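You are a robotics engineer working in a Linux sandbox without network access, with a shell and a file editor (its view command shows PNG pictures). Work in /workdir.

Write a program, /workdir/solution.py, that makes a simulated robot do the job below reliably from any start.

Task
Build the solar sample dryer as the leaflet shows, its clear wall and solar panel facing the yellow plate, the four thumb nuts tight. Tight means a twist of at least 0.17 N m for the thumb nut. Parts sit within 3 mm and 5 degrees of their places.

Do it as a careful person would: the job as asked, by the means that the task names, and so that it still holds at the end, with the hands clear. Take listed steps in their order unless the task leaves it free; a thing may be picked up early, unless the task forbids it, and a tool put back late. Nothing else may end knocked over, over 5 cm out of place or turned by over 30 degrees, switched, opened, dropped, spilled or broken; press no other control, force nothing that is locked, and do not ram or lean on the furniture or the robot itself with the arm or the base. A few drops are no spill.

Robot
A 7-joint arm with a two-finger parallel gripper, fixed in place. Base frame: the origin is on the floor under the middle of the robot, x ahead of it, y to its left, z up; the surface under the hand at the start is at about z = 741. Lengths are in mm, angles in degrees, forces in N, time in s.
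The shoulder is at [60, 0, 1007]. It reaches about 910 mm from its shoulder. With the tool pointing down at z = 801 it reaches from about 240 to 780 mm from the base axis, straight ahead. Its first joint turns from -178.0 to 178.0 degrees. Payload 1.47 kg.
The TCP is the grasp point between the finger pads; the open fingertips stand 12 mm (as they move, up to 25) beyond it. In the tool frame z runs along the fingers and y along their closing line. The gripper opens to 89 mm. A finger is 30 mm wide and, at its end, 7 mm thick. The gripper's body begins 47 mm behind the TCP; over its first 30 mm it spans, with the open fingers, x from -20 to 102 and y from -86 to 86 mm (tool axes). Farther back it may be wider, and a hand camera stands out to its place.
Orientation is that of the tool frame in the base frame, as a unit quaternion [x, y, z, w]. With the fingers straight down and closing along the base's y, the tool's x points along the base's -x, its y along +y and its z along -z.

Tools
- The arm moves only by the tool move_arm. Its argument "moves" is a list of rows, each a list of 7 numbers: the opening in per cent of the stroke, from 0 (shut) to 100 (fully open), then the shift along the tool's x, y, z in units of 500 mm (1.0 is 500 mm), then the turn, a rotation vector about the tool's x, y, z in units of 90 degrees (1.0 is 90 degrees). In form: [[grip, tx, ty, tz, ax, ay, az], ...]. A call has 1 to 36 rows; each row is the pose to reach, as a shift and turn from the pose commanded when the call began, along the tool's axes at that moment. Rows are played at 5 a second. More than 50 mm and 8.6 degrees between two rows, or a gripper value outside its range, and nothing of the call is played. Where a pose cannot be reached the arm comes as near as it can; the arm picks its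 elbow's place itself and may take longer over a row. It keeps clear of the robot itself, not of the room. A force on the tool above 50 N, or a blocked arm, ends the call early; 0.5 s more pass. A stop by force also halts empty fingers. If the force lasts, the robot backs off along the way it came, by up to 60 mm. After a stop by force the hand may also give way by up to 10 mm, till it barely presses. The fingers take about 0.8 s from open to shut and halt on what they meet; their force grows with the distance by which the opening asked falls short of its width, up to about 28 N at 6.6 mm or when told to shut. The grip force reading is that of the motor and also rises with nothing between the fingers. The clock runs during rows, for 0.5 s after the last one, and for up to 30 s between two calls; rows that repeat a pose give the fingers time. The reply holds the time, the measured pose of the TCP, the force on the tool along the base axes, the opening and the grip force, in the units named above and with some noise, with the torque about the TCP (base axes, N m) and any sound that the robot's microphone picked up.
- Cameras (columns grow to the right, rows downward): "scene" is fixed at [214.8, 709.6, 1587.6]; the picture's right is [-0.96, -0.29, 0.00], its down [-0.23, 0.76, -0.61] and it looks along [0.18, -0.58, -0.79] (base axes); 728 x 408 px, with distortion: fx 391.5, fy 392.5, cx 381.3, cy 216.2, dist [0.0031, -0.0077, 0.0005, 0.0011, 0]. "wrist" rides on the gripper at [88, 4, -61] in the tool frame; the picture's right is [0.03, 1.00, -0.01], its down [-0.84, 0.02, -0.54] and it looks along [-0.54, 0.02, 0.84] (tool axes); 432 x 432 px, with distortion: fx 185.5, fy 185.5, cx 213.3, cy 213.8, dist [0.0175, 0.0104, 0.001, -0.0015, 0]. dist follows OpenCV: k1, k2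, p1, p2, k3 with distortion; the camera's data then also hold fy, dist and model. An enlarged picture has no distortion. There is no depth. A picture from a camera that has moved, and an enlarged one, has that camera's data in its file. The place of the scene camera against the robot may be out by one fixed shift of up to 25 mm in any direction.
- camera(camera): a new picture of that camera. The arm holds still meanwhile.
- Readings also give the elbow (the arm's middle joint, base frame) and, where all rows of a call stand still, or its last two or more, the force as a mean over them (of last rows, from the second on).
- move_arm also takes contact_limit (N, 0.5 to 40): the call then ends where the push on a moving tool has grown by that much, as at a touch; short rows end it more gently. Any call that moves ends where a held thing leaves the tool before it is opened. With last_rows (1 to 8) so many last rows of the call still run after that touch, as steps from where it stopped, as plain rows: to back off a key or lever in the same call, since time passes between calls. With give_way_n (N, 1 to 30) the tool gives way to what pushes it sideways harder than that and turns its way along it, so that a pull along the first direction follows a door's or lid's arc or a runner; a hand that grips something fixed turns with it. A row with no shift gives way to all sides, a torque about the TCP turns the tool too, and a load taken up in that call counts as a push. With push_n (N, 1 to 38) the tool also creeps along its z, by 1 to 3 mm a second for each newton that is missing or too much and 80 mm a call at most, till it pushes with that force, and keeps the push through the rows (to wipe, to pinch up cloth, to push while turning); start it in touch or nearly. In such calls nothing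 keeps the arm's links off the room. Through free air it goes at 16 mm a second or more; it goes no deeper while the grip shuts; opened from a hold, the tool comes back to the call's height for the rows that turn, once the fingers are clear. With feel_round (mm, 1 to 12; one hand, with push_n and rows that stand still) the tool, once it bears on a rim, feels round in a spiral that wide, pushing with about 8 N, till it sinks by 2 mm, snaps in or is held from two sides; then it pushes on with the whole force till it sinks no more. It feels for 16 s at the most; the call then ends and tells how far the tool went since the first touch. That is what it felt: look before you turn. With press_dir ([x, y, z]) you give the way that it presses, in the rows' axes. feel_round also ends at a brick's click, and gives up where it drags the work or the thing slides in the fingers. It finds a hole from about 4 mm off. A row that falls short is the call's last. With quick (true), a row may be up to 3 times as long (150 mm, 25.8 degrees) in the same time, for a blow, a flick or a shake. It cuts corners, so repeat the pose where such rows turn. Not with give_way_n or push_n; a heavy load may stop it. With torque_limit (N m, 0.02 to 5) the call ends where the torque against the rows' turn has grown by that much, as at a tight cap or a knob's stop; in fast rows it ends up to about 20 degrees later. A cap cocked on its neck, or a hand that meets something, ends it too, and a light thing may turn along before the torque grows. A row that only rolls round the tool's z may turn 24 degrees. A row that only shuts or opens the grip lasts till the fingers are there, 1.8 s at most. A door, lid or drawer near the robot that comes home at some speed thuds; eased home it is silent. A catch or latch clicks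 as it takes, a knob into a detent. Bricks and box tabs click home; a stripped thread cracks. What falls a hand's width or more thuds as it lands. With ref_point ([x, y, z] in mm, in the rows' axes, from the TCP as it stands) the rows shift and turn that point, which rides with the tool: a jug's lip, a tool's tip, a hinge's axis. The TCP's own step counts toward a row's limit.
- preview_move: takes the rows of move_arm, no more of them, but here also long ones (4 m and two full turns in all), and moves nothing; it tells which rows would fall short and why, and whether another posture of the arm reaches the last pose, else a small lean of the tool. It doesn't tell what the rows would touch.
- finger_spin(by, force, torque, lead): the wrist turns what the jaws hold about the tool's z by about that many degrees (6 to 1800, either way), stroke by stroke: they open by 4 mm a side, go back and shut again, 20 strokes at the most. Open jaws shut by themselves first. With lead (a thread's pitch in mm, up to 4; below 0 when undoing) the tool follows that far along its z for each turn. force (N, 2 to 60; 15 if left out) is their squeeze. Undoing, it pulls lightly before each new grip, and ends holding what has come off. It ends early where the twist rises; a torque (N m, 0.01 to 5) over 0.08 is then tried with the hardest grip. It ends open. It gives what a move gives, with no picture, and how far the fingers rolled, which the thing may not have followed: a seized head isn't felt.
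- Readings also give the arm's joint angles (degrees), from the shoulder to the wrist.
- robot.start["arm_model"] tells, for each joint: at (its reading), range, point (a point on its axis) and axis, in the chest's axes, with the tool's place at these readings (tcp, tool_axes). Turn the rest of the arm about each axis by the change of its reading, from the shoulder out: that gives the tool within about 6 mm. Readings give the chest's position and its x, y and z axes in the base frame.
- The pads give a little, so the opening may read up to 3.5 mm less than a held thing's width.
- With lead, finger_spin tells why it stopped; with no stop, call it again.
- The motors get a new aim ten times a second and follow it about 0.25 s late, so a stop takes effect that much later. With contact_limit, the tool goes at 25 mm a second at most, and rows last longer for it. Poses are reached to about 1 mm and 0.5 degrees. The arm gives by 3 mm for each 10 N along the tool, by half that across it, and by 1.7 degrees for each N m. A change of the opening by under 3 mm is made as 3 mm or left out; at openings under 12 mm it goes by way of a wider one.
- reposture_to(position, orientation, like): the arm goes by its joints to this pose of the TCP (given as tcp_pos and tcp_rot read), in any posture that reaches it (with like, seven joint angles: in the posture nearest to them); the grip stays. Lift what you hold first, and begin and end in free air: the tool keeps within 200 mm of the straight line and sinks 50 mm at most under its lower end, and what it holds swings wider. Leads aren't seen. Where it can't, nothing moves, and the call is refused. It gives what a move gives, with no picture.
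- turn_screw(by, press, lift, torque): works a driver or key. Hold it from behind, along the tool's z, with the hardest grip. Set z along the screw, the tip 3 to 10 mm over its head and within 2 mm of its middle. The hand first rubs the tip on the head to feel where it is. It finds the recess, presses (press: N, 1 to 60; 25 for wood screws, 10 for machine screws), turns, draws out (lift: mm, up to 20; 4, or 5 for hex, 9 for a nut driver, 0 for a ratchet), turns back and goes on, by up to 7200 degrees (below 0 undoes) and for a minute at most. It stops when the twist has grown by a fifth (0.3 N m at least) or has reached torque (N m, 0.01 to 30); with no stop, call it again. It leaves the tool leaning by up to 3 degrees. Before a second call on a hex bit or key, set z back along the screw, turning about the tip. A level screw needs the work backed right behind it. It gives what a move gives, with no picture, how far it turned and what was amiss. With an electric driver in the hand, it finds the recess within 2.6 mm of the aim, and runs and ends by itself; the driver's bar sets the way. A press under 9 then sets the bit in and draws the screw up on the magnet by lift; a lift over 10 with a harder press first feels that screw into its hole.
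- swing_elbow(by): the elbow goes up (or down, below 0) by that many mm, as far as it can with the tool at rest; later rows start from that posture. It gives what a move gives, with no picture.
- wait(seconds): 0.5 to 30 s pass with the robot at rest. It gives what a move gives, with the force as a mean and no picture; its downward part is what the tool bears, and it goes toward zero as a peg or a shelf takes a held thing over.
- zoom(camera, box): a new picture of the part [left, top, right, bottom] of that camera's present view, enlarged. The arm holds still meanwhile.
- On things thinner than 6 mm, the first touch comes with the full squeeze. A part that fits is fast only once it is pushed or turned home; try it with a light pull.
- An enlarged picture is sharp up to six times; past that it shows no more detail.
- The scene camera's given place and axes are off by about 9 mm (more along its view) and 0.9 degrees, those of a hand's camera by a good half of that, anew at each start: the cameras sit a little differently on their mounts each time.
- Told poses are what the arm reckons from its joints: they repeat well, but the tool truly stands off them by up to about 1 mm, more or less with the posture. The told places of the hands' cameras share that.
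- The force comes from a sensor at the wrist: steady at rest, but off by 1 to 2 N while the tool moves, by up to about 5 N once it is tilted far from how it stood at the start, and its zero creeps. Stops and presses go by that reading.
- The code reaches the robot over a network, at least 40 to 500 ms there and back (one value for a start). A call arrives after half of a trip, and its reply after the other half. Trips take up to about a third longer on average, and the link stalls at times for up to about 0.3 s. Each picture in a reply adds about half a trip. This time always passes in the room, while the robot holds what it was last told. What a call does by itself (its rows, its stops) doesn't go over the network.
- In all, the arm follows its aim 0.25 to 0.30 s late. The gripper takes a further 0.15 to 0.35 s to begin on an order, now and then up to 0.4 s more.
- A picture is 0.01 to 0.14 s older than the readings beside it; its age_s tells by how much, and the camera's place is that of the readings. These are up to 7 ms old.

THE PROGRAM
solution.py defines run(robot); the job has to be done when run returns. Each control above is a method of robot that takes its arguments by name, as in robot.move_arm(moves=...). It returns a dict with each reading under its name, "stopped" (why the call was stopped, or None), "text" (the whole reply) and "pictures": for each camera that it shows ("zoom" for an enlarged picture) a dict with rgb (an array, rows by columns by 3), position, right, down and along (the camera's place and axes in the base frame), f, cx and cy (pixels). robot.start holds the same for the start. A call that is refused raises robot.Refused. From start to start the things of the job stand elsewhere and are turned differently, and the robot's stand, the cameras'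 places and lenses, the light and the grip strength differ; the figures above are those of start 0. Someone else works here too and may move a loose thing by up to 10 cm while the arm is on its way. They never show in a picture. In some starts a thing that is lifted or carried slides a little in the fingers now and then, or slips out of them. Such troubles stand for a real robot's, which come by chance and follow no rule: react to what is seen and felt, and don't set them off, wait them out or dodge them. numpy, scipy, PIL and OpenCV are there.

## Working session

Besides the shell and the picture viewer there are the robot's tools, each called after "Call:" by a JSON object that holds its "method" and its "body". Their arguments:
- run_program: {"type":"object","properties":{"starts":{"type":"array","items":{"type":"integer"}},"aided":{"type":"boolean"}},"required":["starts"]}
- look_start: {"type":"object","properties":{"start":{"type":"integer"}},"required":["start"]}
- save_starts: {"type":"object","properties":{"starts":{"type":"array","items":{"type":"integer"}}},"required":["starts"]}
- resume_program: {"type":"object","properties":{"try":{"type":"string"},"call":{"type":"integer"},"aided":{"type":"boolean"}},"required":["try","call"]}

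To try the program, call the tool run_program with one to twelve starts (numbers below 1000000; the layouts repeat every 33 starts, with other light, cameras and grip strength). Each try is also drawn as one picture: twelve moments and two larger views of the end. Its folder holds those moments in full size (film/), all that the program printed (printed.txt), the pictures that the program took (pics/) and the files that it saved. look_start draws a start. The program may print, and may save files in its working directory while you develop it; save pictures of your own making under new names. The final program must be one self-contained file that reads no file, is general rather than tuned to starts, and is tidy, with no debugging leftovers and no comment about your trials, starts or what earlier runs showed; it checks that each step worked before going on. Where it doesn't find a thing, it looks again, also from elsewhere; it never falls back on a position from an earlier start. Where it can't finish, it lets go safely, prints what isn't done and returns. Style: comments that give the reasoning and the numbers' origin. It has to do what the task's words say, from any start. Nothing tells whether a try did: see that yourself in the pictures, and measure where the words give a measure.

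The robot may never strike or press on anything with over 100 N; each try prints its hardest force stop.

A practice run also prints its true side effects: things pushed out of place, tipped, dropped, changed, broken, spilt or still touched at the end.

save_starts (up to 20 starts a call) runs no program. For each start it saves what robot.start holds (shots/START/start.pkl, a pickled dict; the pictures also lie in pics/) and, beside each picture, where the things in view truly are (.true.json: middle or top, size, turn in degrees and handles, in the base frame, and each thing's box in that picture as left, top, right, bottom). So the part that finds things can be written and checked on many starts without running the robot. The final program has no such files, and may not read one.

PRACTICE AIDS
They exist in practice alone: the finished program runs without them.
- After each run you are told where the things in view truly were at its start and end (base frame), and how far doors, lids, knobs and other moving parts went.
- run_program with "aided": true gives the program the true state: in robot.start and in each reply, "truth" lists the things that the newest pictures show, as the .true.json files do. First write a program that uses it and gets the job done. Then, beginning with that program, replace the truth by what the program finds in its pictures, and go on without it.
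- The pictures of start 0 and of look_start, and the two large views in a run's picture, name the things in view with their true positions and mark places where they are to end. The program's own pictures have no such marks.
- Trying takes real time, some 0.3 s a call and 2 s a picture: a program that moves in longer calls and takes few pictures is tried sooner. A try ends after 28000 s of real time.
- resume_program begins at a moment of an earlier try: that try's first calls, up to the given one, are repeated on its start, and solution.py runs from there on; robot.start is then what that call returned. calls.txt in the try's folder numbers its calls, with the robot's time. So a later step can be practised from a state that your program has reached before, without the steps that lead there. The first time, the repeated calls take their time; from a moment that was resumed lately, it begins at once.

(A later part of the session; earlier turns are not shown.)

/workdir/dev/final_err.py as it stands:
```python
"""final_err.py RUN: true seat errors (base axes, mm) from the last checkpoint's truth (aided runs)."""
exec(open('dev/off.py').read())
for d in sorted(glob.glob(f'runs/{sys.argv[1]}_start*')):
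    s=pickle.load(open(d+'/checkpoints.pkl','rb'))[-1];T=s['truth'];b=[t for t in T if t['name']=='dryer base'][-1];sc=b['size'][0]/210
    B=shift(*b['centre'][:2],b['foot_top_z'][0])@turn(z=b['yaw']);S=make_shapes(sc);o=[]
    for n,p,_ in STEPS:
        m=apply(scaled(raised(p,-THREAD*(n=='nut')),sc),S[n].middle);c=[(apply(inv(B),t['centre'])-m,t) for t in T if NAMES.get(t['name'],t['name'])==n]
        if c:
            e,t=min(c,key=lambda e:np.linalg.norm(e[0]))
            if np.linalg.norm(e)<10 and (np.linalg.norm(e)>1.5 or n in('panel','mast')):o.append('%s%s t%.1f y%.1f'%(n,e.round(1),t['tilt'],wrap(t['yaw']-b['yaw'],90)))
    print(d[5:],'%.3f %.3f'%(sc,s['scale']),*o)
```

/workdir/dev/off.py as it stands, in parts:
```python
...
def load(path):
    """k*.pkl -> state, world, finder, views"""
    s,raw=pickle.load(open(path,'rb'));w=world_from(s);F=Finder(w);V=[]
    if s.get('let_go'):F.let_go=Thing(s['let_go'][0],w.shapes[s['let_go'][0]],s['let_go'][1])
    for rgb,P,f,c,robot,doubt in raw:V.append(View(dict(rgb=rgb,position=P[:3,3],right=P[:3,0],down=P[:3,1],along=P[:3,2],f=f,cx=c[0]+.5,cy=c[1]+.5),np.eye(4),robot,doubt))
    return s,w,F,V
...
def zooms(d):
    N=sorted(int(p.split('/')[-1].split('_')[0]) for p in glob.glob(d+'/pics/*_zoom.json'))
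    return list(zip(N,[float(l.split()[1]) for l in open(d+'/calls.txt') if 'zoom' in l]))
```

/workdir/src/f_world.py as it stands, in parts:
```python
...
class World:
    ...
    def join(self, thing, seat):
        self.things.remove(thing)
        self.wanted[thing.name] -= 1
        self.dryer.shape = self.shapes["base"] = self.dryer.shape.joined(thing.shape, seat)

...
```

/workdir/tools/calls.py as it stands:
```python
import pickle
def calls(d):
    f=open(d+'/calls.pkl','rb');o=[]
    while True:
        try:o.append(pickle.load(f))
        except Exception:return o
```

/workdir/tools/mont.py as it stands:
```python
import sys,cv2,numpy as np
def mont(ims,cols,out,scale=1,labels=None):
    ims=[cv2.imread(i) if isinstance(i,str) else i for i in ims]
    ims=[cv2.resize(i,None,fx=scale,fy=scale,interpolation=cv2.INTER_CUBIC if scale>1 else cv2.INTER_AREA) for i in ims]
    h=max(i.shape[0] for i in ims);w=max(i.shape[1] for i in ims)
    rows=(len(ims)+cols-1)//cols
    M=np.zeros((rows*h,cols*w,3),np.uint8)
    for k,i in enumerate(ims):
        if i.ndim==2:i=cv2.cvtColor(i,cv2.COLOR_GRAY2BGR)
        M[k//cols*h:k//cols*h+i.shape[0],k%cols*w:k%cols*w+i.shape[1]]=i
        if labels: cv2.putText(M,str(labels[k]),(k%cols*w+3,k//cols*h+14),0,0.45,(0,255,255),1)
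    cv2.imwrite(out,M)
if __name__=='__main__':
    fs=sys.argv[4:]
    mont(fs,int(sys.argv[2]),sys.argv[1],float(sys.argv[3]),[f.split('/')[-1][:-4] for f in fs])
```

View /workdir/v/ends041.png

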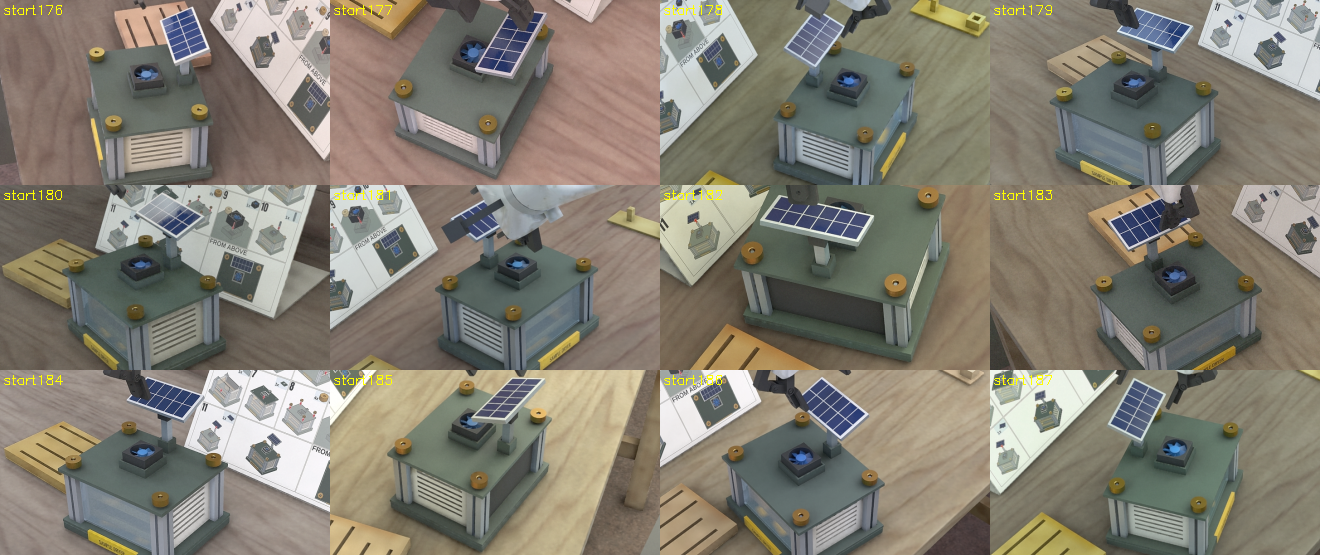

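```bash
cd /workdir && head -5 dev/off.py; python dev/final_err.py 032; python dev/final_err.py 035; cmp solution.py bak/final_v3.py
```

```text
import glob,sys,pickle,time
sys.path.insert(0,'tools')
from mont import mont
from calls import calls
exec(compile(''.join(open(f).read() for f in sorted(glob.glob('src/*.py'))+['dev/debug.py']),'all','exec'))
032_start133 0.943 0.944 black wall[2.1 0.2 0.8] t0.0 y0.0 louvred wall[0.9 1.4 0.8] t0.0 y-1.0 screen[-0.   1.4  0.5] t0.0 y0.0 clear wall[-0.7  1.2  0.8] t0.0 y0.0 mast[-0.7 -0.7  0.4] t0.0 y0.0
032_start134 1.000 0.997 mast[-1.3 -0.6 -0.5] t0.0 y0.0
032_start136 0.933 0.935 mast[-1.2  0.8 -0.1] t0.0 y0.0
032_start139 0.948 0.947 mast[ 0.1 -0.1 -0.4] t0.0 y0.0
032_start140 0.995 0.995 mast[ 0.3 -0.3  0.2] t0.0 y0.0
032_start142 0.929 0.929 mast[-0.7 -0.3  0.6] t0.0 y0.0
032_start143 0.995 0.996 post[ 1.4 -0.5 -0.2] t0.0 y-3.0 post[ 0.6  1.4 -0.2] t0.0 y2.0 nut[ 1.4 -0.5 -0.4] t0.0 y30.0 mast[0.7 0.5 0.2] t0.0 y0.0
032_start144 0.938 0.941 clear wall[-2.2 -0.5  0.1] t0.0 y0.0 mast[-0.8  1.   0.1] t0.0 y-1.0
032_start146 0.929 0.931 mast[-0.1 -1.2 -0.4] t0.0 y0.0
032_start147 0.971 0.969 mast[ 0.5 -0.5 -0.1] t0.0 y0.0
032_start148 0.938 0.939 mast[1.1 0.1 0.1] t0.0 y0.0
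032_start150 0.976 0.978 louvred wall[ 0.9  1.3 -0.4] t0.0 y0.0 mast[0.4 1.3 0.2] t0.0 y1.0
035_start53 0.981 0.983 mast[-0.1 -0.7 -0.5] t0.0 y0.0
035_start54 0.976 0.976
035_start55 0.971 0.972 mast[ 1.1  0.2 -1.1] t0.0 y0.0
035_start56 0.981 0.978 mast[-1.  -0.3 -0.5] t0.0 y0.0
035_start57 0.957 0.956 mast[-0.3  0.5  0.2] t0.0 y0.0
035_start58 0.948 0.946 louvred wall[ 1.1 -1.4 -0.5] t0.0 y0.0 mast[ 1.1 -0.8 -0.4] t0.0 y0.0
035_start59 0.943 0.946 mast[-0.3 -1.   0.4] t0.0 y0.0
035_start60 0.976 0.973 clear wall[-1.4 -0.9 -0.4] t0.0 y0.0 fan[-0.9 -1.1 -0.9] t0.0 y0.0 mast[-1.1 -0.4 -0.8] t0.0 y0.0
035_start61 0.971 0.973 black wall[-0.7  1.5 -0.1] t0.0 y0.0 screen[-1.3  1.5  0.2] t0.0 y0.0 screen[ 2.1 -0.9  0.3] t0.0 y0.0 mast[ 0.2  0.6 -0.1] t0.0 y0.0
035_start62 0.943 0.941 black wall[-1.5  0.3 -0.2] t0.0 y0.0 louvred wall[-1.6  0.6 -0.2] t0.0 y0.0 mast[-1.   0.  -0.6] t0.0 y0.0
035_start63 0.929 0.929 post[ 1.3 -1.1  0.1] t0.0 y0.0 louvred wall[1.2 0.6 0.7] t0.0 y0.0 screen[1.4 0.1 0.6] t0.0 y0.0 clear wall[1.7 0.2 0.7] t0.0 y0.0 mast[ 0.8 -0.3  0.6] t0.0 y0.0
035_start64 0.995 0.997 post[-1.5 -0.3 -0.2] t0.0 y0.0 screen[-1.1  1.9  0.2] t0.0 y0.0 mast[-0.8 -0.1  0.2] t0.0 y-1.0
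```

```bash
cd /workdir && grep -n "MAST_Y" src/c_models.py | head -2; python - <<'E'
import numpy as np
D={176:([(504,327),(377,439),(292,342),(419,230)],-41,(437,379)),
177:([(421,-31),(373,81),(568,32),(520,144)],-157,(493,5)),
178:([(531,87),(558,-76),(406,67),(432,-97)],-81,(538,5)),
179:([(359,276),(536,185),(469,328),(427,133)],-65,(498,254)),
180:([(473,277),(539,126),(655,177),(589,328)],-66,(616,250)),
181:([(255,566),(182,467),(384,471),(311,373)],-36,(317,514)),
182:([(314,362),(520,409),(421,491),(412,280)],50,(372,424)),
183:([(532,110),(554,-16),(368,81),(390,-45)],10,(452,89)),
184:([(437,-120),(559,41),(436,41),(560,-120)],-90,(553,-38)),
185:([(374,-27),(385,140),(512,132),(501,-35)],86,(386,55)),
186:([(537,269),(582,151),(427,92),(382,210)],-159,(504,127)),
187:([(569,-114),(397,3),(449,-154),(517,43)],-72,(539,-38))}
for s,(n,y,p) in D.items():
    n=np.array([complex(*a) for a in n]);c=n.mean();l=(n-c)*np.exp(-1j*np.radians(y))
    m=85*np.sign(l.real)+65j*np.sign(l.imag);k=((n-c)/m).mean()
    e=((complex(*p)-c)/k-60j)*abs(k);print(s,round(abs(k),3),np.round(e,1),round(abs(e),1))
E
```

```text
11:MAST_Y, MAST_LENGTH = 60, 75  # the mast's socket lies behind the roof's middle
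46:            + square_tube(20.9, 13, (6, 26), shift(y=MAST_Y)),
176 0.995 (-0.1-0.5j) 0.5
177 0.94 (-0.4-0.2j) 0.4
178 0.976 (-0.6-1.5j) 1.6
179 0.931 (0.2-0.4j) 0.5
180 0.971 (-0.2-1.4j) 1.4
181 0.942 (0.9-0.3j) 0.9
182 0.987 (0.9-0.2j) 1.0
183 0.981 (0.9-1.7j) 1.9
184 0.947 (-1.3-1.8j) 2.2
185 0.982 (-1.2-1.9j) 2.2
186 0.974 (-1.5-0.6j) 1.6
187 0.973 (1+0.3j) 1.1
```

```bash
cd /workdir && python - <<'E'
import glob,json
d='runs/041_start177'
L=[l.split() for l in open(d+'/calls.txt') if l[0].isdigit()]
z=[l for l in L if l[3]=='zoom'];P=sorted(glob.glob(d+'/pics/*_zoom.json'),key=lambda p:int(p.split('/')[-1].split('_')[0]))
print(len(z),len(P))
o=[]
for l,p in zip(z,P):
    c=json.load(open(p));t=float(l[1])
    if 480<t<800 and c['position'][2]<1330:o.append('%s/%s@%d:%d,%d,%d'%(l[0],p.split('/')[-1][:3],t,*c['position']))
print(' '.join(o))
E
```

```text
215 215
227/263@490:571,36,1008 237/274@509:600,-27,943 240/277@516:402,393,994 242/279@519:446,406,921 249/287@537:580,10,1007 259/298@556:643,38,944 263/302@567:458,409,992 265/304@570:413,397,920 272/312@587:433,-51,1007 282/322@606:497,-25,945 285/325@614:407,322,942 287/327@617:417,279,868 296/337@637:346,154,1098 298/339@640:449,249,1098 300/341@643:335,257,1098 302/343@645:286,361,1098 304/345@648:232,233,1099 307/349@673:325,310,941 309/351@676:331,266,868 315/357@690:506,-20,963 325/368@709:507,-19,898 328/371@718:432,427,942 330/373@721:455,466,868 336/379@735:549,93,961 346/390@753:549,93,934 349/393@760:435,402,990 351/395@763:480,413,917 357/401@777:524,149,1006 367/412@797:552,85,945
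```

```bash
cd /workdir && d=runs/041_start177/pics; python tools/mont.py v/m177.png 3 0.9 $d/325_zoom.png $d/327_zoom.png $d/341_zoom.png $d/349_zoom.png $d/351_zoom.png $d/345_zoom.png; sed -n 286,296p runs/041_start177/calls.txt; grep -n '"screen"' src/h_plan.py src/c_models.py; grep -n "def screen" -A16 src/c_models.py
```

```text
286 617.3 s move_arm
287 617.7 s zoom
288 620.8 s move_arm
289 623.1 s move_arm
290 624.5 s move_arm
291 626.9 s move_arm
292 629.7 s move_arm
293 632.3 s move_arm
294 634.1 s reposture_to
295 636.7 s move_arm
296 637.2 s zoom
src/h_plan.py:33:        "screen": [(shift(), 11.8, 12, 0), (across, 39.6, 12, 1),  # by its handle
src/h_plan.py:347:        return [shove for other in self.world.named("roof", "screen")
src/c_models.py:19:KIT = {"base": 1, "leaflet": 1, "rack": 1, "roof": 1, "screen": 2, "black wall": 1, "clear wall": 1,
src/c_models.py:40:        "screen": Shape(
src/c_models.py:72:    ways = {"post": 4, "fan": 4, "mast": 4, "nut": 12, "screen": 2, "wall": 2}
src/c_models.py:103:           "screen": [side, -UP], "fan": [side, -UP],
```

View /workdir/v/m177.png

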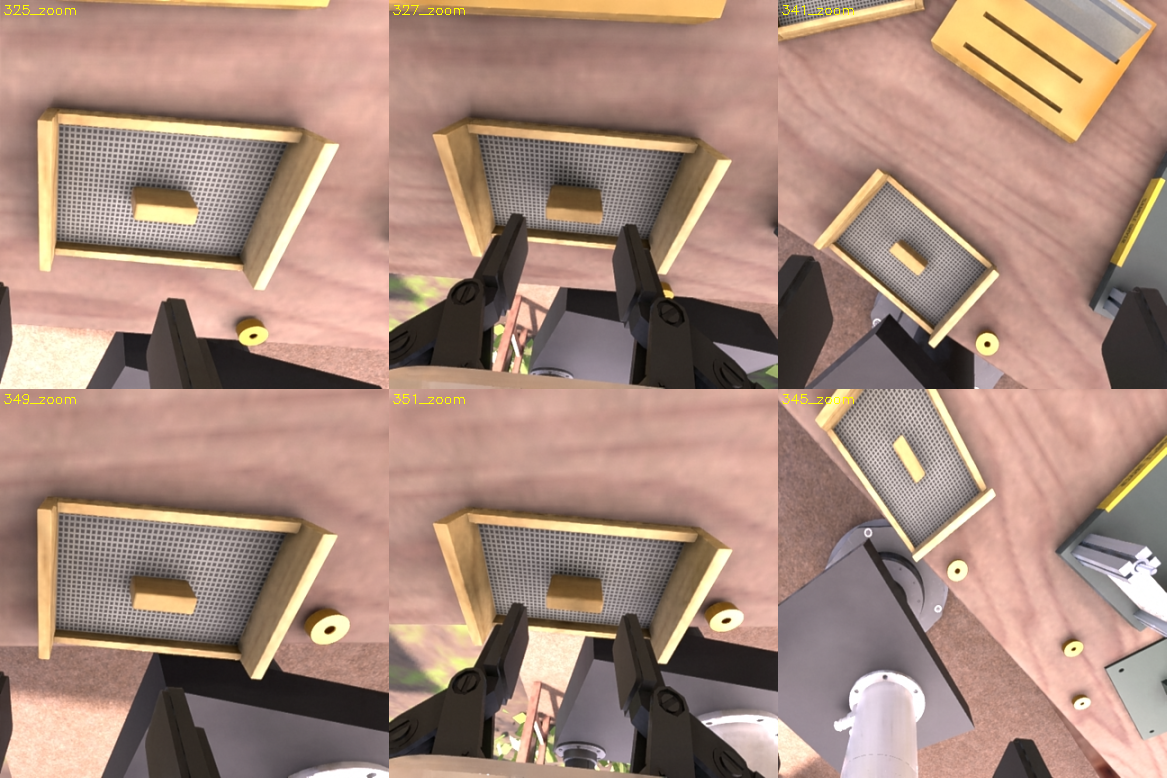

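```bash
cd /workdir && cmp solution.py bak/final_v3.py
```

```text
(no output)
```

Call:
{"method": "run_program", "body": {"starts": [188,189,190,191,192,193,194,195,196,197,198,199], "aided": false}}

```text
start 188: the simulator could not run this start; take another

start 189: the simulator could not run this start; take another

start 190: the simulator could not run this start; take another

start 191: the simulator could not run this start; take another

start 192: the simulator could not run this start; take another

start 193: the simulator could not run this start; take another

start 194: the simulator could not run this start; take another

start 195: the simulator could not run this start; take another

start 196: the simulator could not run this start; take another

start 197: the simulator could not run this start; take another

start 198: the simulator could not run this start; take another

start 199: the simulator could not run this start; take another
```

```bash
cd /workdir; df -h /workdir /tmp | tail -2; free -m; ls -d runs/04*; ls runs/042_start188 2>/dev/null | head; ps aux --sort=-%mem | head -5 | cut -c1-160
```

```text
/dev/vda        252G   19G   63G  24% /
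/dev/vda        252G   19G   63G  24% /
               total        used        free      shared  buff/cache   available
Mem:            3984         425        3347          13         499        3559
Swap:              0           0           0
runs/040_start165
runs/041_start176
runs/041_start177
runs/041_start178
runs/041_start179
runs/041_start180
runs/041_start181
runs/041_start182
runs/041_start183
runs/041_start184
runs/041_start185
runs/041_start186
runs/041_start187
runs/042_start188
runs/042_start189
runs/042_start190
runs/042_start191
runs/042_start192
runs/042_start193
runs/042_start194
runs/042_start195
runs/042_start196
runs/042_start197
runs/042_start198
runs/042_start199
pics
printed.txt
solution.py
USER       PID %CPU %MEM    VSZ   RSS TTY      STAT START   TIME COMMAND
root         1  0.5  0.3  66940 15040 ?        S<Ll Jan04  10:00 /process_api --firecracker-init --addr 0.0.0.0:2024 --max-ws-buffer-size 32768 --block-local-co
agent     1070  0.0  0.1   7112  4208 ?        R    17:40   0:00 ps aux --sort=-%mem
agent      449  0.0  0.0   6244  3744 ?        Ss   Jan04   0:01 bash /dev/fd/3
```

```bash
cd /workdir && for d in runs/042_start*; do echo $d $(ls $d/pics | wc -l) $(wc -c < $d/printed.txt) $(head -c 200 $d/printed.txt) $(ls -l --time-style=+%T $d/pics | tail -1 | awk '{print $6,$7}'); done
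```

```text
runs/042_start188 82 0 00:00:00 104_zoom.png
runs/042_start189 82 0 00:00:00 107_zoom.png
runs/042_start190 82 0 00:00:00 107_zoom.png
runs/042_start191 82 0 00:00:00 106_zoom.png
runs/042_start192 82 0 00:00:00 108_zoom.png
runs/042_start193 82 0 00:00:00 107_zoom.png
runs/042_start194 82 0 00:00:00 103_zoom.png
runs/042_start195 82 0 00:00:00 104_zoom.png
runs/042_start196 82 0 00:00:00 104_zoom.png
runs/042_start197 82 0 00:00:00 106_zoom.png
runs/042_start198 82 0 00:00:00 102_zoom.png
runs/042_start199 82 0 00:00:00 101_zoom.png
```

Call:
{"method": "run_program", "body": {"starts": [221,222,223,224,225,226,227,228,229,230,231,232], "aided": false}}

```text
start 221: the program ran to its end; ended at 1896 s after 705 calls; force stops 1, the hardest at 62 N; side effects: none; picture: runs/043_start221/film.png
truly, at the start (base frame, mm): dryer base middle [481.0, 166.0, 796.0], turned -111.0 degrees; grooved post middle [336.0, -29.0, 779.0], turned -66.0 degrees; grooved post middle [652.0, 114.0, 779.0], turned 116.0 degrees; grooved post middle [613.0, 9.0, 779.0], turned 92.0 degrees; grooved post middle [790.0, -8.0, 779.0], turned 94.0 degrees; louvred wall middle [474.0, 421.0, 780.0], turned -79.0 degrees; louvred wall middle [506.0, 428.0, 780.0], turned -79.0 degrees; clear wall middle [541.0, 435.0, 780.0], turned -79.0 degrees; black wall middle [575.0, 442.0, 780.0], turned -79.0 degrees; drying screen middle [338.0, 333.0, 752.0], turned -82.0 degrees; drying screen middle [448.0, 612.0, 752.0], turned -157.0 degrees; dryer roof middle [466.0, -114.0, 746.0], turned 128.0 degrees; dryer fan middle [778.0, -165.0, 747.0], turned 53.0 degrees; square mast middle [549.0, -247.0, 775.0], turned -79.0 degrees; solar panel middle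 [601.0, -316.0, 755.0], turned -171.0 degrees; thumb nut middle [593.0, 337.0, 740.0], turned -91.0 degrees
truly, at the end (base frame, mm): dryer base middle [480.0, 166.0, 796.0], turned -111.0 degrees; grooved post middle [450.0, 266.0, 796.0], turned -20.0 degrees; grooved post middle [392.0, 110.0, 796.0], turned 70.0 degrees; grooved post middle [569.0, 221.0, 796.0], turned 70.0 degrees; clear wall middle [421.0, 188.0, 798.0], turned -111.0 degrees; drying screen middle [482.0, 167.0, 773.0], turned -111.0 degrees; drying screen middle [481.0, 165.0, 810.0], turned -111.0 degrees; dryer roof middle [481.0, 166.0, 855.0], turned -111.0 degrees; dryer fan middle [481.0, 166.0, 862.0], turned 70.0 degrees; square mast middle [536.0, 145.0, 885.0], turned -111.0 degrees; solar panel middle [535.0, 146.0, 926.0], turned -110.0 degrees; thumb nut middle [569.0, 221.0, 855.0], turned 94.0 degrees; thumb nut middle [450.0, 266.0, 855.0], turned -50.0 degrees; thumb nut middle [511.0, 65.0, 855.0], turned 94.0 degrees; thumb nut middle [391.0, 110.0, 855.0], turned 91.0 degrees
Trying again, as the nut slipped out.
Trying again, as the louvred wall slipped out.
Trying again, as the nut slipped out.
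The dryer is built and its four nuts are tight.

start 222: the program ran to its end; ended at 2400 s after 943 calls; force stops 0; side effects: none; picture: runs/043_start222/film.png
truly, at the start (base frame, mm): dryer base middle [497.0, 359.0, 794.0], turned -69.0 degrees; grooved post middle [662.0, 382.0, 778.0], turned -160.0 degrees; grooved post middle [406.0, 264.0, 778.0], turned -49.0 degrees; grooved post middle [530.0, 205.0, 778.0], turned -101.0 degrees; grooved post middle [754.0, 182.0, 778.0], turned 170.0 degrees; louvred wall middle [358.0, 551.0, 778.0], turned -49.0 degrees; louvred wall middle [383.0, 573.0, 778.0], turned -49.0 degrees; clear wall middle [409.0, 596.0, 778.0], turned -49.0 degrees; black wall middle [435.0, 619.0, 778.0], turned -49.0 degrees; drying screen middle [230.0, 503.0, 750.0], turned 42.0 degrees; drying screen middle [190.0, 694.0, 750.0], turned 8.0 degrees; dryer roof middle [645.0, 97.0, 745.0], turned -56.0 degrees; dryer fan middle [763.0, -63.0, 746.0], turned 22.0 degrees; square mast middle [759.0, 11.0, 774.0], turned -49.0 degrees; solar panel middle [871.0, 168.0, 754.0], turned -163.0 degrees; thumb nut middle [614.0, 427.0, 739.0], turned 12.0 degrees
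truly, at the end (base frame, mm): dryer base middle [497.0, 360.0, 794.0], turned -69.0 degrees; grooved post middle [585.0, 305.0, 794.0], turned -159.0 degrees; grooved post middle [468.0, 261.0, 794.0], turned -160.0 degrees; louvred wall middle [527.0, 283.0, 795.0], turned -159.0 degrees; drying screen middle [498.0, 360.0, 772.0], turned -69.0 degrees; drying screen middle [498.0, 360.0, 808.0], turned 111.0 degrees; dryer roof middle [498.0, 360.0, 852.0], turned -69.0 degrees; dryer fan middle [499.0, 360.0, 859.0], turned 21.0 degrees; square mast middle [552.0, 381.0, 881.0], turned -69.0 degrees; solar panel middle [551.0, 380.0, 921.0], turned -69.0 degrees; thumb nut middle [584.0, 306.0, 852.0], turned 77.0 degrees; thumb nut middle [410.0, 414.0, 852.0], turned 10.0 degrees; thumb nut middle [468.0, 261.0, 852.0], turned 100.0 degrees; thumb nut middle [527.0, 458.0, 852.0], turned 46.0 degrees
Trying again, as the clear wall slipped out.
Trying again, as the fingers did not shut squarely on the nut.
Trying again, as the nut is not where it was seen.
Trying again, as the nut is not where it was seen.
Trying again, as the nut is not where it was seen.
Trying again, as the nut is not where it was seen.
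Trying again, as the nut is not where it was seen.
Trying again, as the nut is not where it was seen.
Trying again, as the nut is not where it was seen.
Trying again, as the nut is not where it was seen.
Trying again, as the nut does not show where it was let go.
Trying again, as the nut slipped out.
Trying again, as the fingers met something.
The dryer is built and its four nuts are tight.

start 223: the program ran to its end; ended at 1774 s after 618 calls; force stops 0; side effects: none; picture: runs/043_start223/film.png
truly, at the start (base frame, mm): dryer base middle [394.0, 362.0, 803.0], turned -30.0 degrees; grooved post middle [264.0, 411.0, 787.0], turned 43.0 degrees; grooved post middle [683.0, 366.0, 787.0], turned -165.0 degrees; grooved post middle [761.0, 320.0, 787.0], turned -172.0 degrees; grooved post middle [590.0, 315.0, 787.0], turned 83.0 degrees; louvred wall middle [214.0, 531.0, 787.0], turned -37.0 degrees; louvred wall middle [235.0, 558.0, 787.0], turned -37.0 degrees; clear wall middle [276.0, 612.0, 787.0], turned 143.0 degrees; black wall middle [255.0, 585.0, 787.0], turned 143.0 degrees; drying screen middle [162.0, 376.0, 760.0], turned -38.0 degrees; drying screen middle [73.0, 699.0, 760.0], turned -135.0 degrees; dryer roof middle [533.0, 172.0, 754.0], turned -42.0 degrees; dryer fan middle [854.0, 215.0, 755.0], turned 152.0 degrees; square mast middle [715.0, 82.0, 783.0], turned -37.0 degrees; solar panel middle [636.0, 74.0, 763.0], turned -133.0 degrees; thumb nut middle [353.0, 239.0, 749.0], turned 32.0 degrees
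truly, at the end (base frame, mm): dryer base middle [394.0, 361.0, 803.0], turned -30.0 degrees; grooved post middle [355.0, 455.0, 803.0], turned 59.0 degrees; grooved post middle [293.0, 348.0, 803.0], turned -120.0 degrees; grooved post middle [433.0, 268.0, 803.0], turned -121.0 degrees; louvred wall middle [324.0, 402.0, 804.0], turned -120.0 degrees; clear wall middle [363.0, 308.0, 804.0], turned -30.0 degrees; drying screen middle [394.0, 362.0, 781.0], turned -30.0 degrees; drying screen middle [393.0, 362.0, 817.0], turned 150.0 degrees; dryer roof middle [394.0, 362.0, 860.0], turned -30.0 degrees; dryer fan middle [393.0, 362.0, 867.0], turned -30.0 degrees; square mast middle [422.0, 412.0, 889.0], turned 60.0 degrees; solar panel middle [421.0, 410.0, 929.0], turned -29.0 degrees; thumb nut middle [354.0, 455.0, 860.0], turned 149.0 degrees; thumb nut middle [293.0, 348.0, 860.0], turned 71.0 degrees; thumb nut middle [433.0, 268.0, 860.0], turned -168.0 degrees; thumb nut middle [494.0, 375.0, 860.0], turned -146.0 degrees
The dryer is built and its four nuts are tight.

start 224: the program ran to its end; ended at 1939 s after 635 calls; force stops 0; side effects: none; picture: runs/043_start224/film.png
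truly, at the start (base frame, mm): dryer base middle [432.0, 253.0, 810.0], turned -38.0 degrees; grooved post middle [641.0, 77.0, 794.0], turned 38.0 degrees; grooved post middle [502.0, 423.0, 794.0], turned -109.0 degrees; grooved post middle [677.0, 304.0, 794.0], turned -150.0 degrees; grooved post middle [748.0, 82.0, 794.0], turned 138.0 degrees; louvred wall middle [293.0, 471.0, 795.0], turned -44.0 degrees; louvred wall middle [316.0, 496.0, 795.0], turned -44.0 degrees; clear wall middle [340.0, 520.0, 795.0], turned -44.0 degrees; black wall middle [363.0, 545.0, 795.0], turned -44.0 degrees; drying screen middle [256.0, 374.0, 767.0], turned -68.0 degrees; drying screen middle [3.0, 578.0, 767.0], turned -79.0 degrees; dryer roof middle [559.0, 10.0, 762.0], turned -44.0 degrees; dryer fan middle [688.0, -51.0, 763.0], turned -47.0 degrees; square mast middle [748.0, -13.0, 790.0], turned -36.0 degrees; solar panel middle [782.0, -75.0, 771.0], turned 34.0 degrees; thumb nut middle [298.0, 191.0, 756.0], turned -75.0 degrees
truly, at the end (base frame, mm): dryer base middle [432.0, 253.0, 810.0], turned -38.0 degrees; grooved post middle [331.0, 254.0, 810.0], turned 51.0 degrees; grooved post middle [533.0, 251.0, 810.0], turned -128.0 degrees; grooved post middle [457.0, 155.0, 810.0], turned 140.0 degrees; louvred wall middle [496.0, 203.0, 812.0], turned -128.0 degrees; drying screen middle [432.0, 253.0, 824.0], turned 142.0 degrees; dryer roof middle [432.0, 253.0, 867.0], turned -38.0 degrees; dryer fan middle [433.0, 253.0, 874.0], turned -38.0 degrees; square mast middle [467.0, 298.0, 896.0], turned 52.0 degrees; solar panel middle [467.0, 297.0, 936.0], turned -38.0 degrees; thumb nut middle [407.0, 351.0, 867.0], turned 82.0 degrees; thumb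 nut middle [331.0, 254.0, 867.0], turned 19.0 degrees; thumb nut middle [457.0, 155.0, 867.0], turned 146.0 degrees; thumb nut middle [533.0, 251.0, 867.0], turned -3.0 degrees
Trying again, as the post slipped out.
Trying again, as the nut slipped out.
The dryer is built and its four nuts are tight.

start 225: the program ran to its end; ended at 1751 s after 624 calls; force stops 0; side effects: none; picture: runs/043_start225/film.png
truly, at the start (base frame, mm): dryer base middle [561.0, -5.0, 802.0], turned 175.0 degrees; grooved post middle [313.0, -91.0, 785.0], turned -61.0 degrees; grooved post middle [493.0, -262.0, 785.0], turned -7.0 degrees; grooved post middle [598.0, -302.0, 785.0], turned -145.0 degrees; grooved post middle [518.0, -161.0, 785.0], turned -91.0 degrees; louvred wall middle [525.0, 176.0, 786.0], turned -95.0 degrees; louvred wall middle [560.0, 173.0, 786.0], turned -95.0 degrees; clear wall middle [595.0, 170.0, 786.0], turned -95.0 degrees; black wall middle [629.0, 167.0, 786.0], turned -95.0 degrees; drying screen middle [369.0, 180.0, 757.0], turned 86.0 degrees; drying screen middle [490.0, 412.0, 757.0], turned 86.0 degrees; dryer roof middle [384.0, -368.0, 751.0], turned 176.0 degrees; dryer fan middle [349.0, -223.0, 752.0], turned -167.0 degrees; square mast middle [415.0, -488.0, 781.0], turned -95.0 degrees; solar panel middle [554.0, -555.0, 761.0], turned 20.0 degrees; thumb nut middle [472.0, 252.0, 746.0], turned -133.0 degrees
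truly, at the end (base frame, mm): dryer base middle [561.0, -5.0, 802.0], turned 175.0 degrees; grooved post middle [485.0, 65.0, 802.0], turned -5.0 degrees; grooved post middle [639.0, -76.0, 802.0], turned -95.0 degrees; grooved post middle [473.0, -61.0, 802.0], turned -94.0 degrees; louvred wall middle [479.0, 2.0, 803.0], turned -95.0 degrees; black wall middle [556.0, -68.0, 803.0], turned 175.0 degrees; drying screen middle [561.0, -5.0, 816.0], turned -5.0 degrees; dryer roof middle [562.0, -5.0, 861.0], turned 175.0 degrees; dryer fan middle [562.0, -4.0, 867.0], turned -95.0 degrees; square mast middle [557.0, -63.0, 890.0], turned -5.0 degrees; solar panel middle [556.0, -62.0, 931.0], turned 175.0 degrees; thumb nut middle [484.0, 65.0, 861.0], turned 108.0 degrees; thumb nut middle [649.0, 51.0, 861.0], turned -112.0 degrees; thumb nut middle [473.0, -61.0, 860.0], turned 121.0 degrees; thumb nut middle [638.0, -75.0, 860.0], turned 11.0 degrees; leaflet middle [793.0, -141.0, 868.0], turned -93.0 degrees
Trying again, as the screen slipped out.
The dryer is built and its four nuts are tight.

start 226: the program ran to its end; ended at 1597 s after 587 calls; force stops 0; side effects: none; picture: runs/043_start226/film.png
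truly, at the start (base frame, mm): dryer base middle [399.0, 370.0, 810.0], turned -40.0 degrees; grooved post middle [374.0, 200.0, 793.0], turned 40.0 degrees; grooved post middle [774.0, 265.0, 793.0], turned -36.0 degrees; grooved post middle [577.0, 341.0, 793.0], turned 107.0 degrees; grooved post middle [316.0, 287.0, 793.0], turned 71.0 degrees; louvred wall middle [240.0, 588.0, 794.0], turned -49.0 degrees; louvred wall middle [266.0, 611.0, 794.0], turned -49.0 degrees; clear wall middle [318.0, 658.0, 794.0], turned -49.0 degrees; black wall middle [292.0, 634.0, 794.0], turned -49.0 degrees; drying screen middle [142.0, 472.0, 765.0], turned 73.0 degrees; drying screen middle [-8.0, 655.0, 765.0], turned -136.0 degrees; dryer roof middle [514.0, 134.0, 760.0], turned -52.0 degrees; dryer fan middle [545.0, 419.0, 760.0], turned 87.0 degrees; square mast middle [640.0, 48.0, 789.0], turned -49.0 degrees; solar panel middle [707.0, 228.0, 769.0], turned 118.0 degrees; thumb nut middle [203.0, 342.0, 754.0], turned -104.0 degrees
truly, at the end (base frame, mm): dryer base middle [399.0, 370.0, 810.0], turned -40.0 degrees; grooved post middle [295.0, 375.0, 810.0], turned 50.0 degrees; grooved post middle [422.0, 268.0, 810.0], turned -39.0 degrees; grooved post middle [503.0, 365.0, 810.0], turned 141.0 degrees; louvred wall middle [462.0, 317.0, 811.0], turned -130.0 degrees; clear wall middle [358.0, 321.0, 811.0], turned 140.0 degrees; drying screen middle [399.0, 370.0, 787.0], turned -40.0 degrees; drying screen middle [398.0, 370.0, 824.0], turned 140.0 degrees; dryer roof middle [399.0, 370.0, 868.0], turned -40.0 degrees; dryer fan middle [399.0, 370.0, 875.0], turned 50.0 degrees; square mast middle [436.0, 415.0, 898.0], turned -40.0 degrees;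 solar panel middle [435.0, 414.0, 939.0], turned -40.0 degrees; thumb nut middle [296.0, 375.0, 868.0], turned 172.0 degrees; thumb nut middle [377.0, 472.0, 868.0], turned -89.0 degrees; thumb nut middle [422.0, 269.0, 868.0], turned 154.0 degrees; thumb nut middle [503.0, 365.0, 868.0], turned 37.0 degrees
The dryer is built and its four nuts are tight.

start 227: the program ran to its end; ended at 1898 s after 569 calls; force stops 0; side effects: none; picture: runs/043_start227/film.png
truly, at the start (base frame, mm): dryer base middle [504.0, 333.0, 803.0], turned -59.0 degrees; grooved post middle [330.0, 243.0, 787.0], turned -157.0 degrees; grooved post middle [444.0, 194.0, 787.0], turned 2.0 degrees; grooved post middle [568.0, 457.0, 787.0], turned 119.0 degrees; grooved post middle [682.0, 369.0, 787.0], turned 57.0 degrees; louvred wall middle [345.0, 560.0, 787.0], turned -53.0 degrees; louvred wall middle [372.0, 580.0, 787.0], turned -53.0 degrees; clear wall middle [426.0, 620.0, 787.0], turned 127.0 degrees; black wall middle [399.0, 600.0, 787.0], turned 127.0 degrees; drying screen middle [261.0, 431.0, 760.0], turned -179.0 degrees; drying screen middle [262.0, 757.0, 760.0], turned 174.0 degrees; dryer roof middle [559.0, 72.0, 754.0], turned -140.0 degrees; dryer fan middle [685.0, 288.0, 755.0], turned -135.0 degrees; square mast middle [700.0, -11.0, 783.0], turned -53.0 degrees; solar panel middle [781.0, 96.0, 763.0], turned 7.0 degrees; thumb nut middle [414.0, 131.0, 748.0], turned -19.0 degrees
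truly, at the end (base frame, mm): dryer base middle [504.0, 333.0, 803.0], turned -59.0 degrees; grooved post middle [410.0, 369.0, 803.0], turned -149.0 degrees; grooved post middle [493.0, 233.0, 803.0], turned 32.0 degrees; grooved post middle [515.0, 433.0, 803.0], turned 121.0 degrees; louvred wall middle [463.0, 401.0, 804.0], turned -149.0 degrees; clear wall middle [451.0, 302.0, 804.0], turned 121.0 degrees; drying screen middle [504.0, 333.0, 780.0], turned 121.0 degrees; drying screen middle [505.0, 333.0, 816.0], turned 121.0 degrees; dryer roof middle [504.0, 333.0, 859.0], turned -58.0 degrees; dryer fan middle [505.0, 333.0, 866.0], turned -149.0 degrees; square mast middle [553.0, 363.0, 888.0], turned -58.0 degrees; solar panel middle [552.0, 362.0, 928.0], turned -59.0 degrees; thumb nut middle [493.0, 233.0, 859.0], turned -22.0 degrees; thumb nut middle [410.0, 370.0, 859.0], turned 156.0 degrees; thumb nut middle [515.0, 433.0, 859.0], turned 65.0 degrees; thumb nut middle [598.0, 296.0, 859.0], turned -63.0 degrees
The dryer is built and its four nuts are tight.

start 228: the program ran to its end; ended at 1867 s after 631 calls; force stops 0; side effects: none; picture: runs/043_start228/film.png
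truly, at the start (base frame, mm): dryer base middle [328.0, 421.0, 805.0], turned -50.0 degrees; grooved post middle [496.0, 329.0, 789.0], turned 80.0 degrees; grooved post middle [613.0, 426.0, 789.0], turned 33.0 degrees; grooved post middle [579.0, 254.0, 789.0], turned -15.0 degrees; grooved post middle [461.0, 486.0, 789.0], turned 21.0 degrees; louvred wall middle [180.0, 573.0, 790.0], turned -45.0 degrees; louvred wall middle [204.0, 596.0, 790.0], turned -45.0 degrees; clear wall middle [228.0, 620.0, 790.0], turned -45.0 degrees; black wall middle [251.0, 643.0, 790.0], turned -45.0 degrees; drying screen middle [137.0, 363.0, 763.0], turned 143.0 degrees; drying screen middle [-31.0, 629.0, 763.0], turned 117.0 degrees; dryer roof middle [448.0, 123.0, 757.0], turned -58.0 degrees; dryer fan middle [529.0, -15.0, 758.0], turned -104.0 degrees; square mast middle [612.0, 57.0, 786.0], turned -45.0 degrees; solar panel middle [710.0, 60.0, 766.0], turned -58.0 degrees; thumb nut middle [308.0, 262.0, 752.0], turned 131.0 degrees
truly, at the end (base frame, mm): dryer base middle [327.0, 421.0, 805.0], turned -50.0 degrees; grooved post middle [322.0, 520.0, 805.0], turned 40.0 degrees; grooved post middle [230.0, 442.0, 805.0], turned 40.0 degrees; grooved post middle [332.0, 322.0, 805.0], turned 41.0 degrees; louvred wall middle [276.0, 481.0, 807.0], turned -140.0 degrees; clear wall middle [281.0, 382.0, 807.0], turned -50.0 degrees; drying screen middle [327.0, 421.0, 783.0], turned 131.0 degrees; drying screen middle [326.0, 421.0, 819.0], turned 130.0 degrees; dryer roof middle [328.0, 420.0, 861.0], turned -49.0 degrees; dryer fan middle [328.0, 421.0, 868.0], turned -50.0 degrees; square mast middle [370.0, 457.0, 890.0], turned -50.0 degrees; solar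 panel middle [370.0, 456.0, 929.0], turned -50.0 degrees; thumb nut middle [323.0, 520.0, 861.0], turned 56.0 degrees; thumb nut middle [230.0, 442.0, 861.0], turned -83.0 degrees; thumb nut middle [332.0, 321.0, 861.0], turned 67.0 degrees; thumb nut middle [424.0, 399.0, 861.0], turned 38.0 degrees
The dryer is built and its four nuts are tight.

start 229: the program ran to its end; ended at 481 s after 221 calls; force stops 0; side effects: none; picture: runs/043_start229/film.png
truly, at the start (base frame, mm): dryer base middle [526.0, 408.0, 806.0], turned -56.0 degrees; grooved post middle [668.0, 157.0, 789.0], turned -180.0 degrees; grooved post middle [584.0, -116.0, 789.0], turned 122.0 degrees; grooved post middle [657.0, 212.0, 789.0], turned -60.0 degrees; grooved post middle [795.0, 91.0, 789.0], turned 19.0 degrees; louvred wall middle [338.0, 534.0, 790.0], turned -57.0 degrees; louvred wall middle [369.0, 553.0, 790.0], turned -57.0 degrees; clear wall middle [399.0, 573.0, 790.0], turned -57.0 degrees; black wall middle [429.0, 592.0, 790.0], turned -57.0 degrees; drying screen middle [305.0, 368.0, 761.0], turned 1.0 degrees; drying screen middle [150.0, 539.0, 761.0], turned -56.0 degrees; dryer roof middle [487.0, 12.0, 755.0], turned 118.0 degrees; dryer fan middle [670.0, 287.0, 756.0], turned -28.0 degrees; square mast middle [665.0, -35.0, 785.0], turned -68.0 degrees; solar panel middle [794.0, -33.0, 764.0], turned 172.0 degrees; thumb nut middle [368.0, 248.0, 749.0], turned 140.0 degrees
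truly, at the end (base frame, mm): dryer base middle [526.0, 408.0, 806.0], turned -56.0 degrees; grooved post middle [668.0, 157.0, 789.0], turned -180.0 degrees; grooved post middle [584.0, -116.0, 789.0], turned 122.0 degrees; grooved post middle [627.0, 373.0, 811.0], turned -4.0 degrees; grooved post middle [795.0, 91.0, 789.0], turned 19.0 degrees; louvred wall middle [338.0, 534.0, 790.0], turned -57.0 degrees; louvred wall middle [369.0, 553.0, 790.0], turned -57.0 degrees; clear wall middle [399.0, 573.0, 790.0], turned -57.0 degrees; black wall middle [429.0, 592.0, 790.0], turned -57.0 degrees; drying screen middle [305.0, 368.0, 761.0], turned 1.0 degrees; drying screen middle [150.0, 539.0, 761.0], turned -56.0 degrees; dryer roof middle [487.0, 12.0, 755.0], turned 118.0 degrees; dryer fan middle [670.0, 287.0, 756.0], turned -28.0 degrees; square mast middle [665.0, -35.0, 785.0], turned -68.0 degrees; solar panel middle [794.0, -33.0, 764.0], turned 172.0 degrees; thumb nut middle [368.0, 248.0, 749.0], turned 140.0 degrees
Trying again, as the post slipped out.
Stopped, as the post was not found. Not done: post, post, post, post, black wall, louvred wall, louvred wall, screen, screen, clear wall, roof, nut, nut, nut, nut, fan, mast, panel.

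start 230: the program ran to its end; ended at 2080 s after 609 calls; force stops 0; side effects: none; picture: runs/043_start230/film.png
truly, at the start (base frame, mm): dryer base middle [446.0, 407.0, 791.0], turned -139.0 degrees; grooved post middle [334.0, 223.0, 775.0], turned 62.0 degrees; grooved post middle [599.0, 368.0, 775.0], turned 125.0 degrees; grooved post middle [637.0, 324.0, 775.0], turned -123.0 degrees; grooved post middle [631.0, 221.0, 775.0], turned -123.0 degrees; louvred wall middle [297.0, 546.0, 776.0], turned -50.0 degrees; louvred wall middle [323.0, 568.0, 776.0], turned -50.0 degrees; clear wall middle [349.0, 590.0, 776.0], turned -50.0 degrees; black wall middle [375.0, 612.0, 776.0], turned -50.0 degrees; drying screen middle [200.0, 455.0, 748.0], turned -172.0 degrees; drying screen middle [221.0, 740.0, 748.0], turned 168.0 degrees; dryer roof middle [518.0, 57.0, 743.0], turned 140.0 degrees; dryer fan middle [730.0, 262.0, 744.0], turned 7.0 degrees; square mast middle [686.0, -2.0, 771.0], turned -50.0 degrees; solar panel middle [826.0, 100.0, 752.0], turned 25.0 degrees; thumb nut middle [272.0, 240.0, 737.0], turned 126.0 degrees
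truly, at the end (base frame, mm): dryer base middle [446.0, 406.0, 791.0], turned -139.0 degrees; grooved post middle [426.0, 307.0, 791.0], turned 41.0 degrees; grooved post middle [466.0, 506.0, 791.0], turned -139.0 degrees; grooved post middle [346.0, 400.0, 791.0], turned -139.0 degrees; louvred wall middle [386.0, 353.0, 793.0], turned -49.0 degrees; clear wall middle [406.0, 453.0, 793.0], turned -138.0 degrees; drying screen middle [447.0, 407.0, 769.0], turned -139.0 degrees; drying screen middle [446.0, 407.0, 805.0], turned -139.0 degrees; dryer roof middle [446.0, 407.0, 848.0], turned -139.0 degrees; dryer fan middle [447.0, 407.0, 855.0], turned 42.0 degrees; square mast middle [484.0, 365.0, 877.0], turned -49.0 degrees; solar panel middle [483.0, 365.0, 917.0], turned -138.0 degrees; thumb nut middle [345.0, 400.0, 848.0], turned 129.0 degrees; thumb nut middle [547.0, 413.0, 848.0], turned -27.0 degrees; thumb nut middle [466.0, 505.0, 848.0], turned -48.0 degrees; thumb nut middle [426.0, 307.0, 848.0], turned 21.0 degrees
Trying again, as the fan is not where it was seen.
The dryer is built and its four nuts are tight.

start 231: the program ran to its end; ended at 1669 s after 570 calls; force stops 0; side effects: none; picture: runs/043_start231/film.png
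truly, at the start (base frame, mm): dryer base middle [445.0, -73.0, 804.0], turned -90.0 degrees; grooved post middle [285.0, -177.0, 787.0], turned 171.0 degrees; grooved post middle [432.0, -547.0, 787.0], turned 27.0 degrees; grooved post middle [508.0, -238.0, 787.0], turned 141.0 degrees; grooved post middle [293.0, -123.0, 787.0], turned -175.0 degrees; louvred wall middle [505.0, 177.0, 788.0], turned -95.0 degrees; louvred wall middle [540.0, 174.0, 788.0], turned -95.0 degrees; clear wall middle [574.0, 170.0, 788.0], turned -95.0 degrees; black wall middle [609.0, 167.0, 788.0], turned -95.0 degrees; drying screen middle [366.0, 176.0, 760.0], turned -103.0 degrees; drying screen middle [455.0, 450.0, 760.0], turned -126.0 degrees; dryer roof middle [340.0, -344.0, 754.0], turned 179.0 degrees; dryer fan middle [600.0, -72.0, 755.0], turned -162.0 degrees; square mast middle [389.0, -486.0, 783.0], turned -95.0 degrees; solar panel middle [516.0, -453.0, 763.0], turned -174.0 degrees; thumb nut middle [457.0, 137.0, 748.0], turned 68.0 degrees
truly, at the end (base frame, mm): dryer base middle [445.0, -73.0, 804.0], turned -89.0 degrees; grooved post middle [381.0, 9.0, 804.0], turned -179.0 degrees; grooved post middle [383.0, -155.0, 804.0], turned 91.0 degrees; grooved post middle [509.0, -154.0, 804.0], turned 179.0 degrees; grooved post middle [507.0, 11.0, 804.0], turned -89.0 degrees; louvred wall middle [446.0, -154.0, 805.0], turned -179.0 degrees; clear wall middle [382.0, -73.0, 805.0], turned 91.0 degrees; drying screen middle [446.0, -72.0, 781.0], turned -89.0 degrees; dryer roof middle [445.0, -72.0, 862.0], turned -89.0 degrees; dryer fan middle [445.0, -72.0, 869.0], turned -179.0 degrees; square mast middle [503.0, -71.0, 892.0], turned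 0.0 degrees; solar panel middle [502.0, -71.0, 932.0], turned -90.0 degrees; thumb nut middle [506.0, 10.0, 862.0], turned 154.0 degrees; thumb nut middle [383.0, -156.0, 862.0], turned 89.0 degrees; thumb nut middle [381.0, 9.0, 862.0], turned 170.0 degrees; thumb nut middle [509.0, -154.0, 862.0], turned 169.0 degrees
The dryer is built and its four nuts are tight.

start 232: the program ran to its end; ended at 1862 s after 597 calls; force stops 0; side effects: none; picture: runs/043_start232/film.png
truly, at the start (base frame, mm): dryer base middle [493.0, 299.0, 802.0], turned -45.0 degrees; grooved post middle [380.0, 151.0, 786.0], turned 140.0 degrees; grooved post middle [463.0, 106.0, 786.0], turned -150.0 degrees; grooved post middle [619.0, 199.0, 786.0], turned 27.0 degrees; grooved post middle [420.0, 77.0, 786.0], turned -44.0 degrees; louvred wall middle [354.0, 460.0, 787.0], turned -47.0 degrees; louvred wall middle [379.0, 483.0, 787.0], turned -47.0 degrees; clear wall middle [403.0, 506.0, 787.0], turned -47.0 degrees; black wall middle [428.0, 530.0, 787.0], turned -47.0 degrees; drying screen middle [247.0, 341.0, 759.0], turned -35.0 degrees; drying screen middle [122.0, 504.0, 759.0], turned -136.0 degrees; dryer roof middle [592.0, 1.0, 754.0], turned 138.0 degrees; dryer fan middle [773.0, 186.0, 755.0], turned 40.0 degrees; square mast middle [772.0, -67.0, 782.0], turned -47.0 degrees; solar panel middle [780.0, 72.0, 763.0], turned -92.0 degrees; thumb nut middle [351.0, 380.0, 748.0], turned -112.0 degrees
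truly, at the end (base frame, mm): dryer base middle [492.0, 298.0, 802.0], turned -46.0 degrees; grooved post middle [392.0, 313.0, 802.0], turned -135.0 degrees; grooved post middle [592.0, 284.0, 802.0], turned 44.0 degrees; grooved post middle [505.0, 199.0, 802.0], turned -46.0 degrees; louvred wall middle [549.0, 242.0, 804.0], turned -135.0 degrees; clear wall middle [448.0, 256.0, 804.0], turned 135.0 degrees; drying screen middle [492.0, 299.0, 816.0], turned 135.0 degrees; dryer roof middle [492.0, 299.0, 859.0], turned -45.0 degrees; dryer fan middle [492.0, 299.0, 866.0], turned 45.0 degrees; square mast middle [533.0, 339.0, 888.0], turned 44.0 degrees; solar panel middle [532.0, 338.0, 928.0], turned -46.0 degrees; thumb nut middle [480.0, 399.0, 859.0], turned 26.0 degrees; thumb nut middle [392.0, 313.0, 859.0], turned -48.0 degrees; thumb nut middle [504.0, 198.0, 859.0], turned 43.0 degrees; thumb nut middle [592.0, 284.0, 859.0], turned 134.0 degrees
The dryer is built and its four nuts are tight.
```

```bash
cd /workdir; cat > dev/zl.py <<'E'
"""zl.py RUN START T0 T1: call/picture@time:camera place of the wrist zooms."""
import glob,json,sys
d=f'runs/{sys.argv[1]}_start{sys.argv[2]}'
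z=[l.split() for l in open(d+'/calls.txt') if 'zoom' in l];P=sorted(glob.glob(d+'/pics/*_zoom.json'),key=lambda p:int(p.split('/')[-1].split('_')[0]))
print(' '.join('%s/%s@%d:%d,%d,%d'%(l[0],p.split('/')[-1].split('_')[0],float(l[1]),*c) if c[2]<1330 else 'S'+p.split('/')[-1].split('_')[0] for l,p in zip(z,P) if float(sys.argv[3])<float(l[1])<float(sys.argv[4]) for c in [json.load(open(p))['position']]))
E
python dev/zl.py 043 229 120 260; python dev/zl.py 043 229 330 500
```

```text
67/084@120:728,-126,1191 69/086@123:740,24,1191 71/088@126:717,175,1191 74/092@130:661,317,1191 76/094@133:575,443,1191 78/097@136:464,547,1191 80/099@138:332,623,1191 83/103@143:186,667,1191 85/105@146:34,679,1191 87/107@149:-116,656,1191 S110 S111 S112 S113 S114 S115 97/119@206:695,287,1023 99/121@208:718,249,950 109/132@225:547,265,1106 111/135@228:684,287,1106 113/137@231:601,358,1106 115/139@233:643,461,1106 117/141@236:512,410,1106 S142
166/194@330:395,591,1190 168/197@333:255,651,1191 170/199@336:106,678,1191 172/201@338:-46,670,1191 176/206@374:573,171,1106 180/210@380:710,197,1106 182/212@383:620,267,1106 184/214@385:650,375,1106 186/217@388:525,314,1106 S218 189/220@403:587,328,1105 191/222@405:664,440,1106 193/224@408:559,415,1106 195/227@410:517,502,1106 197/229@413:460,379,1106 S230 200/233@430:452,437,1105 202/235@432:535,550,1106 204/237@435:424,538,1106 206/239@437:374,639,1106 208/241@440:322,508,1106 S242 211/245@458:370,222,1105 213/247@460:502,270,1106 215/249@463:401,324,1106 217/251@466:407,438,1106 219/253@468:300,350,1105 S254
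```

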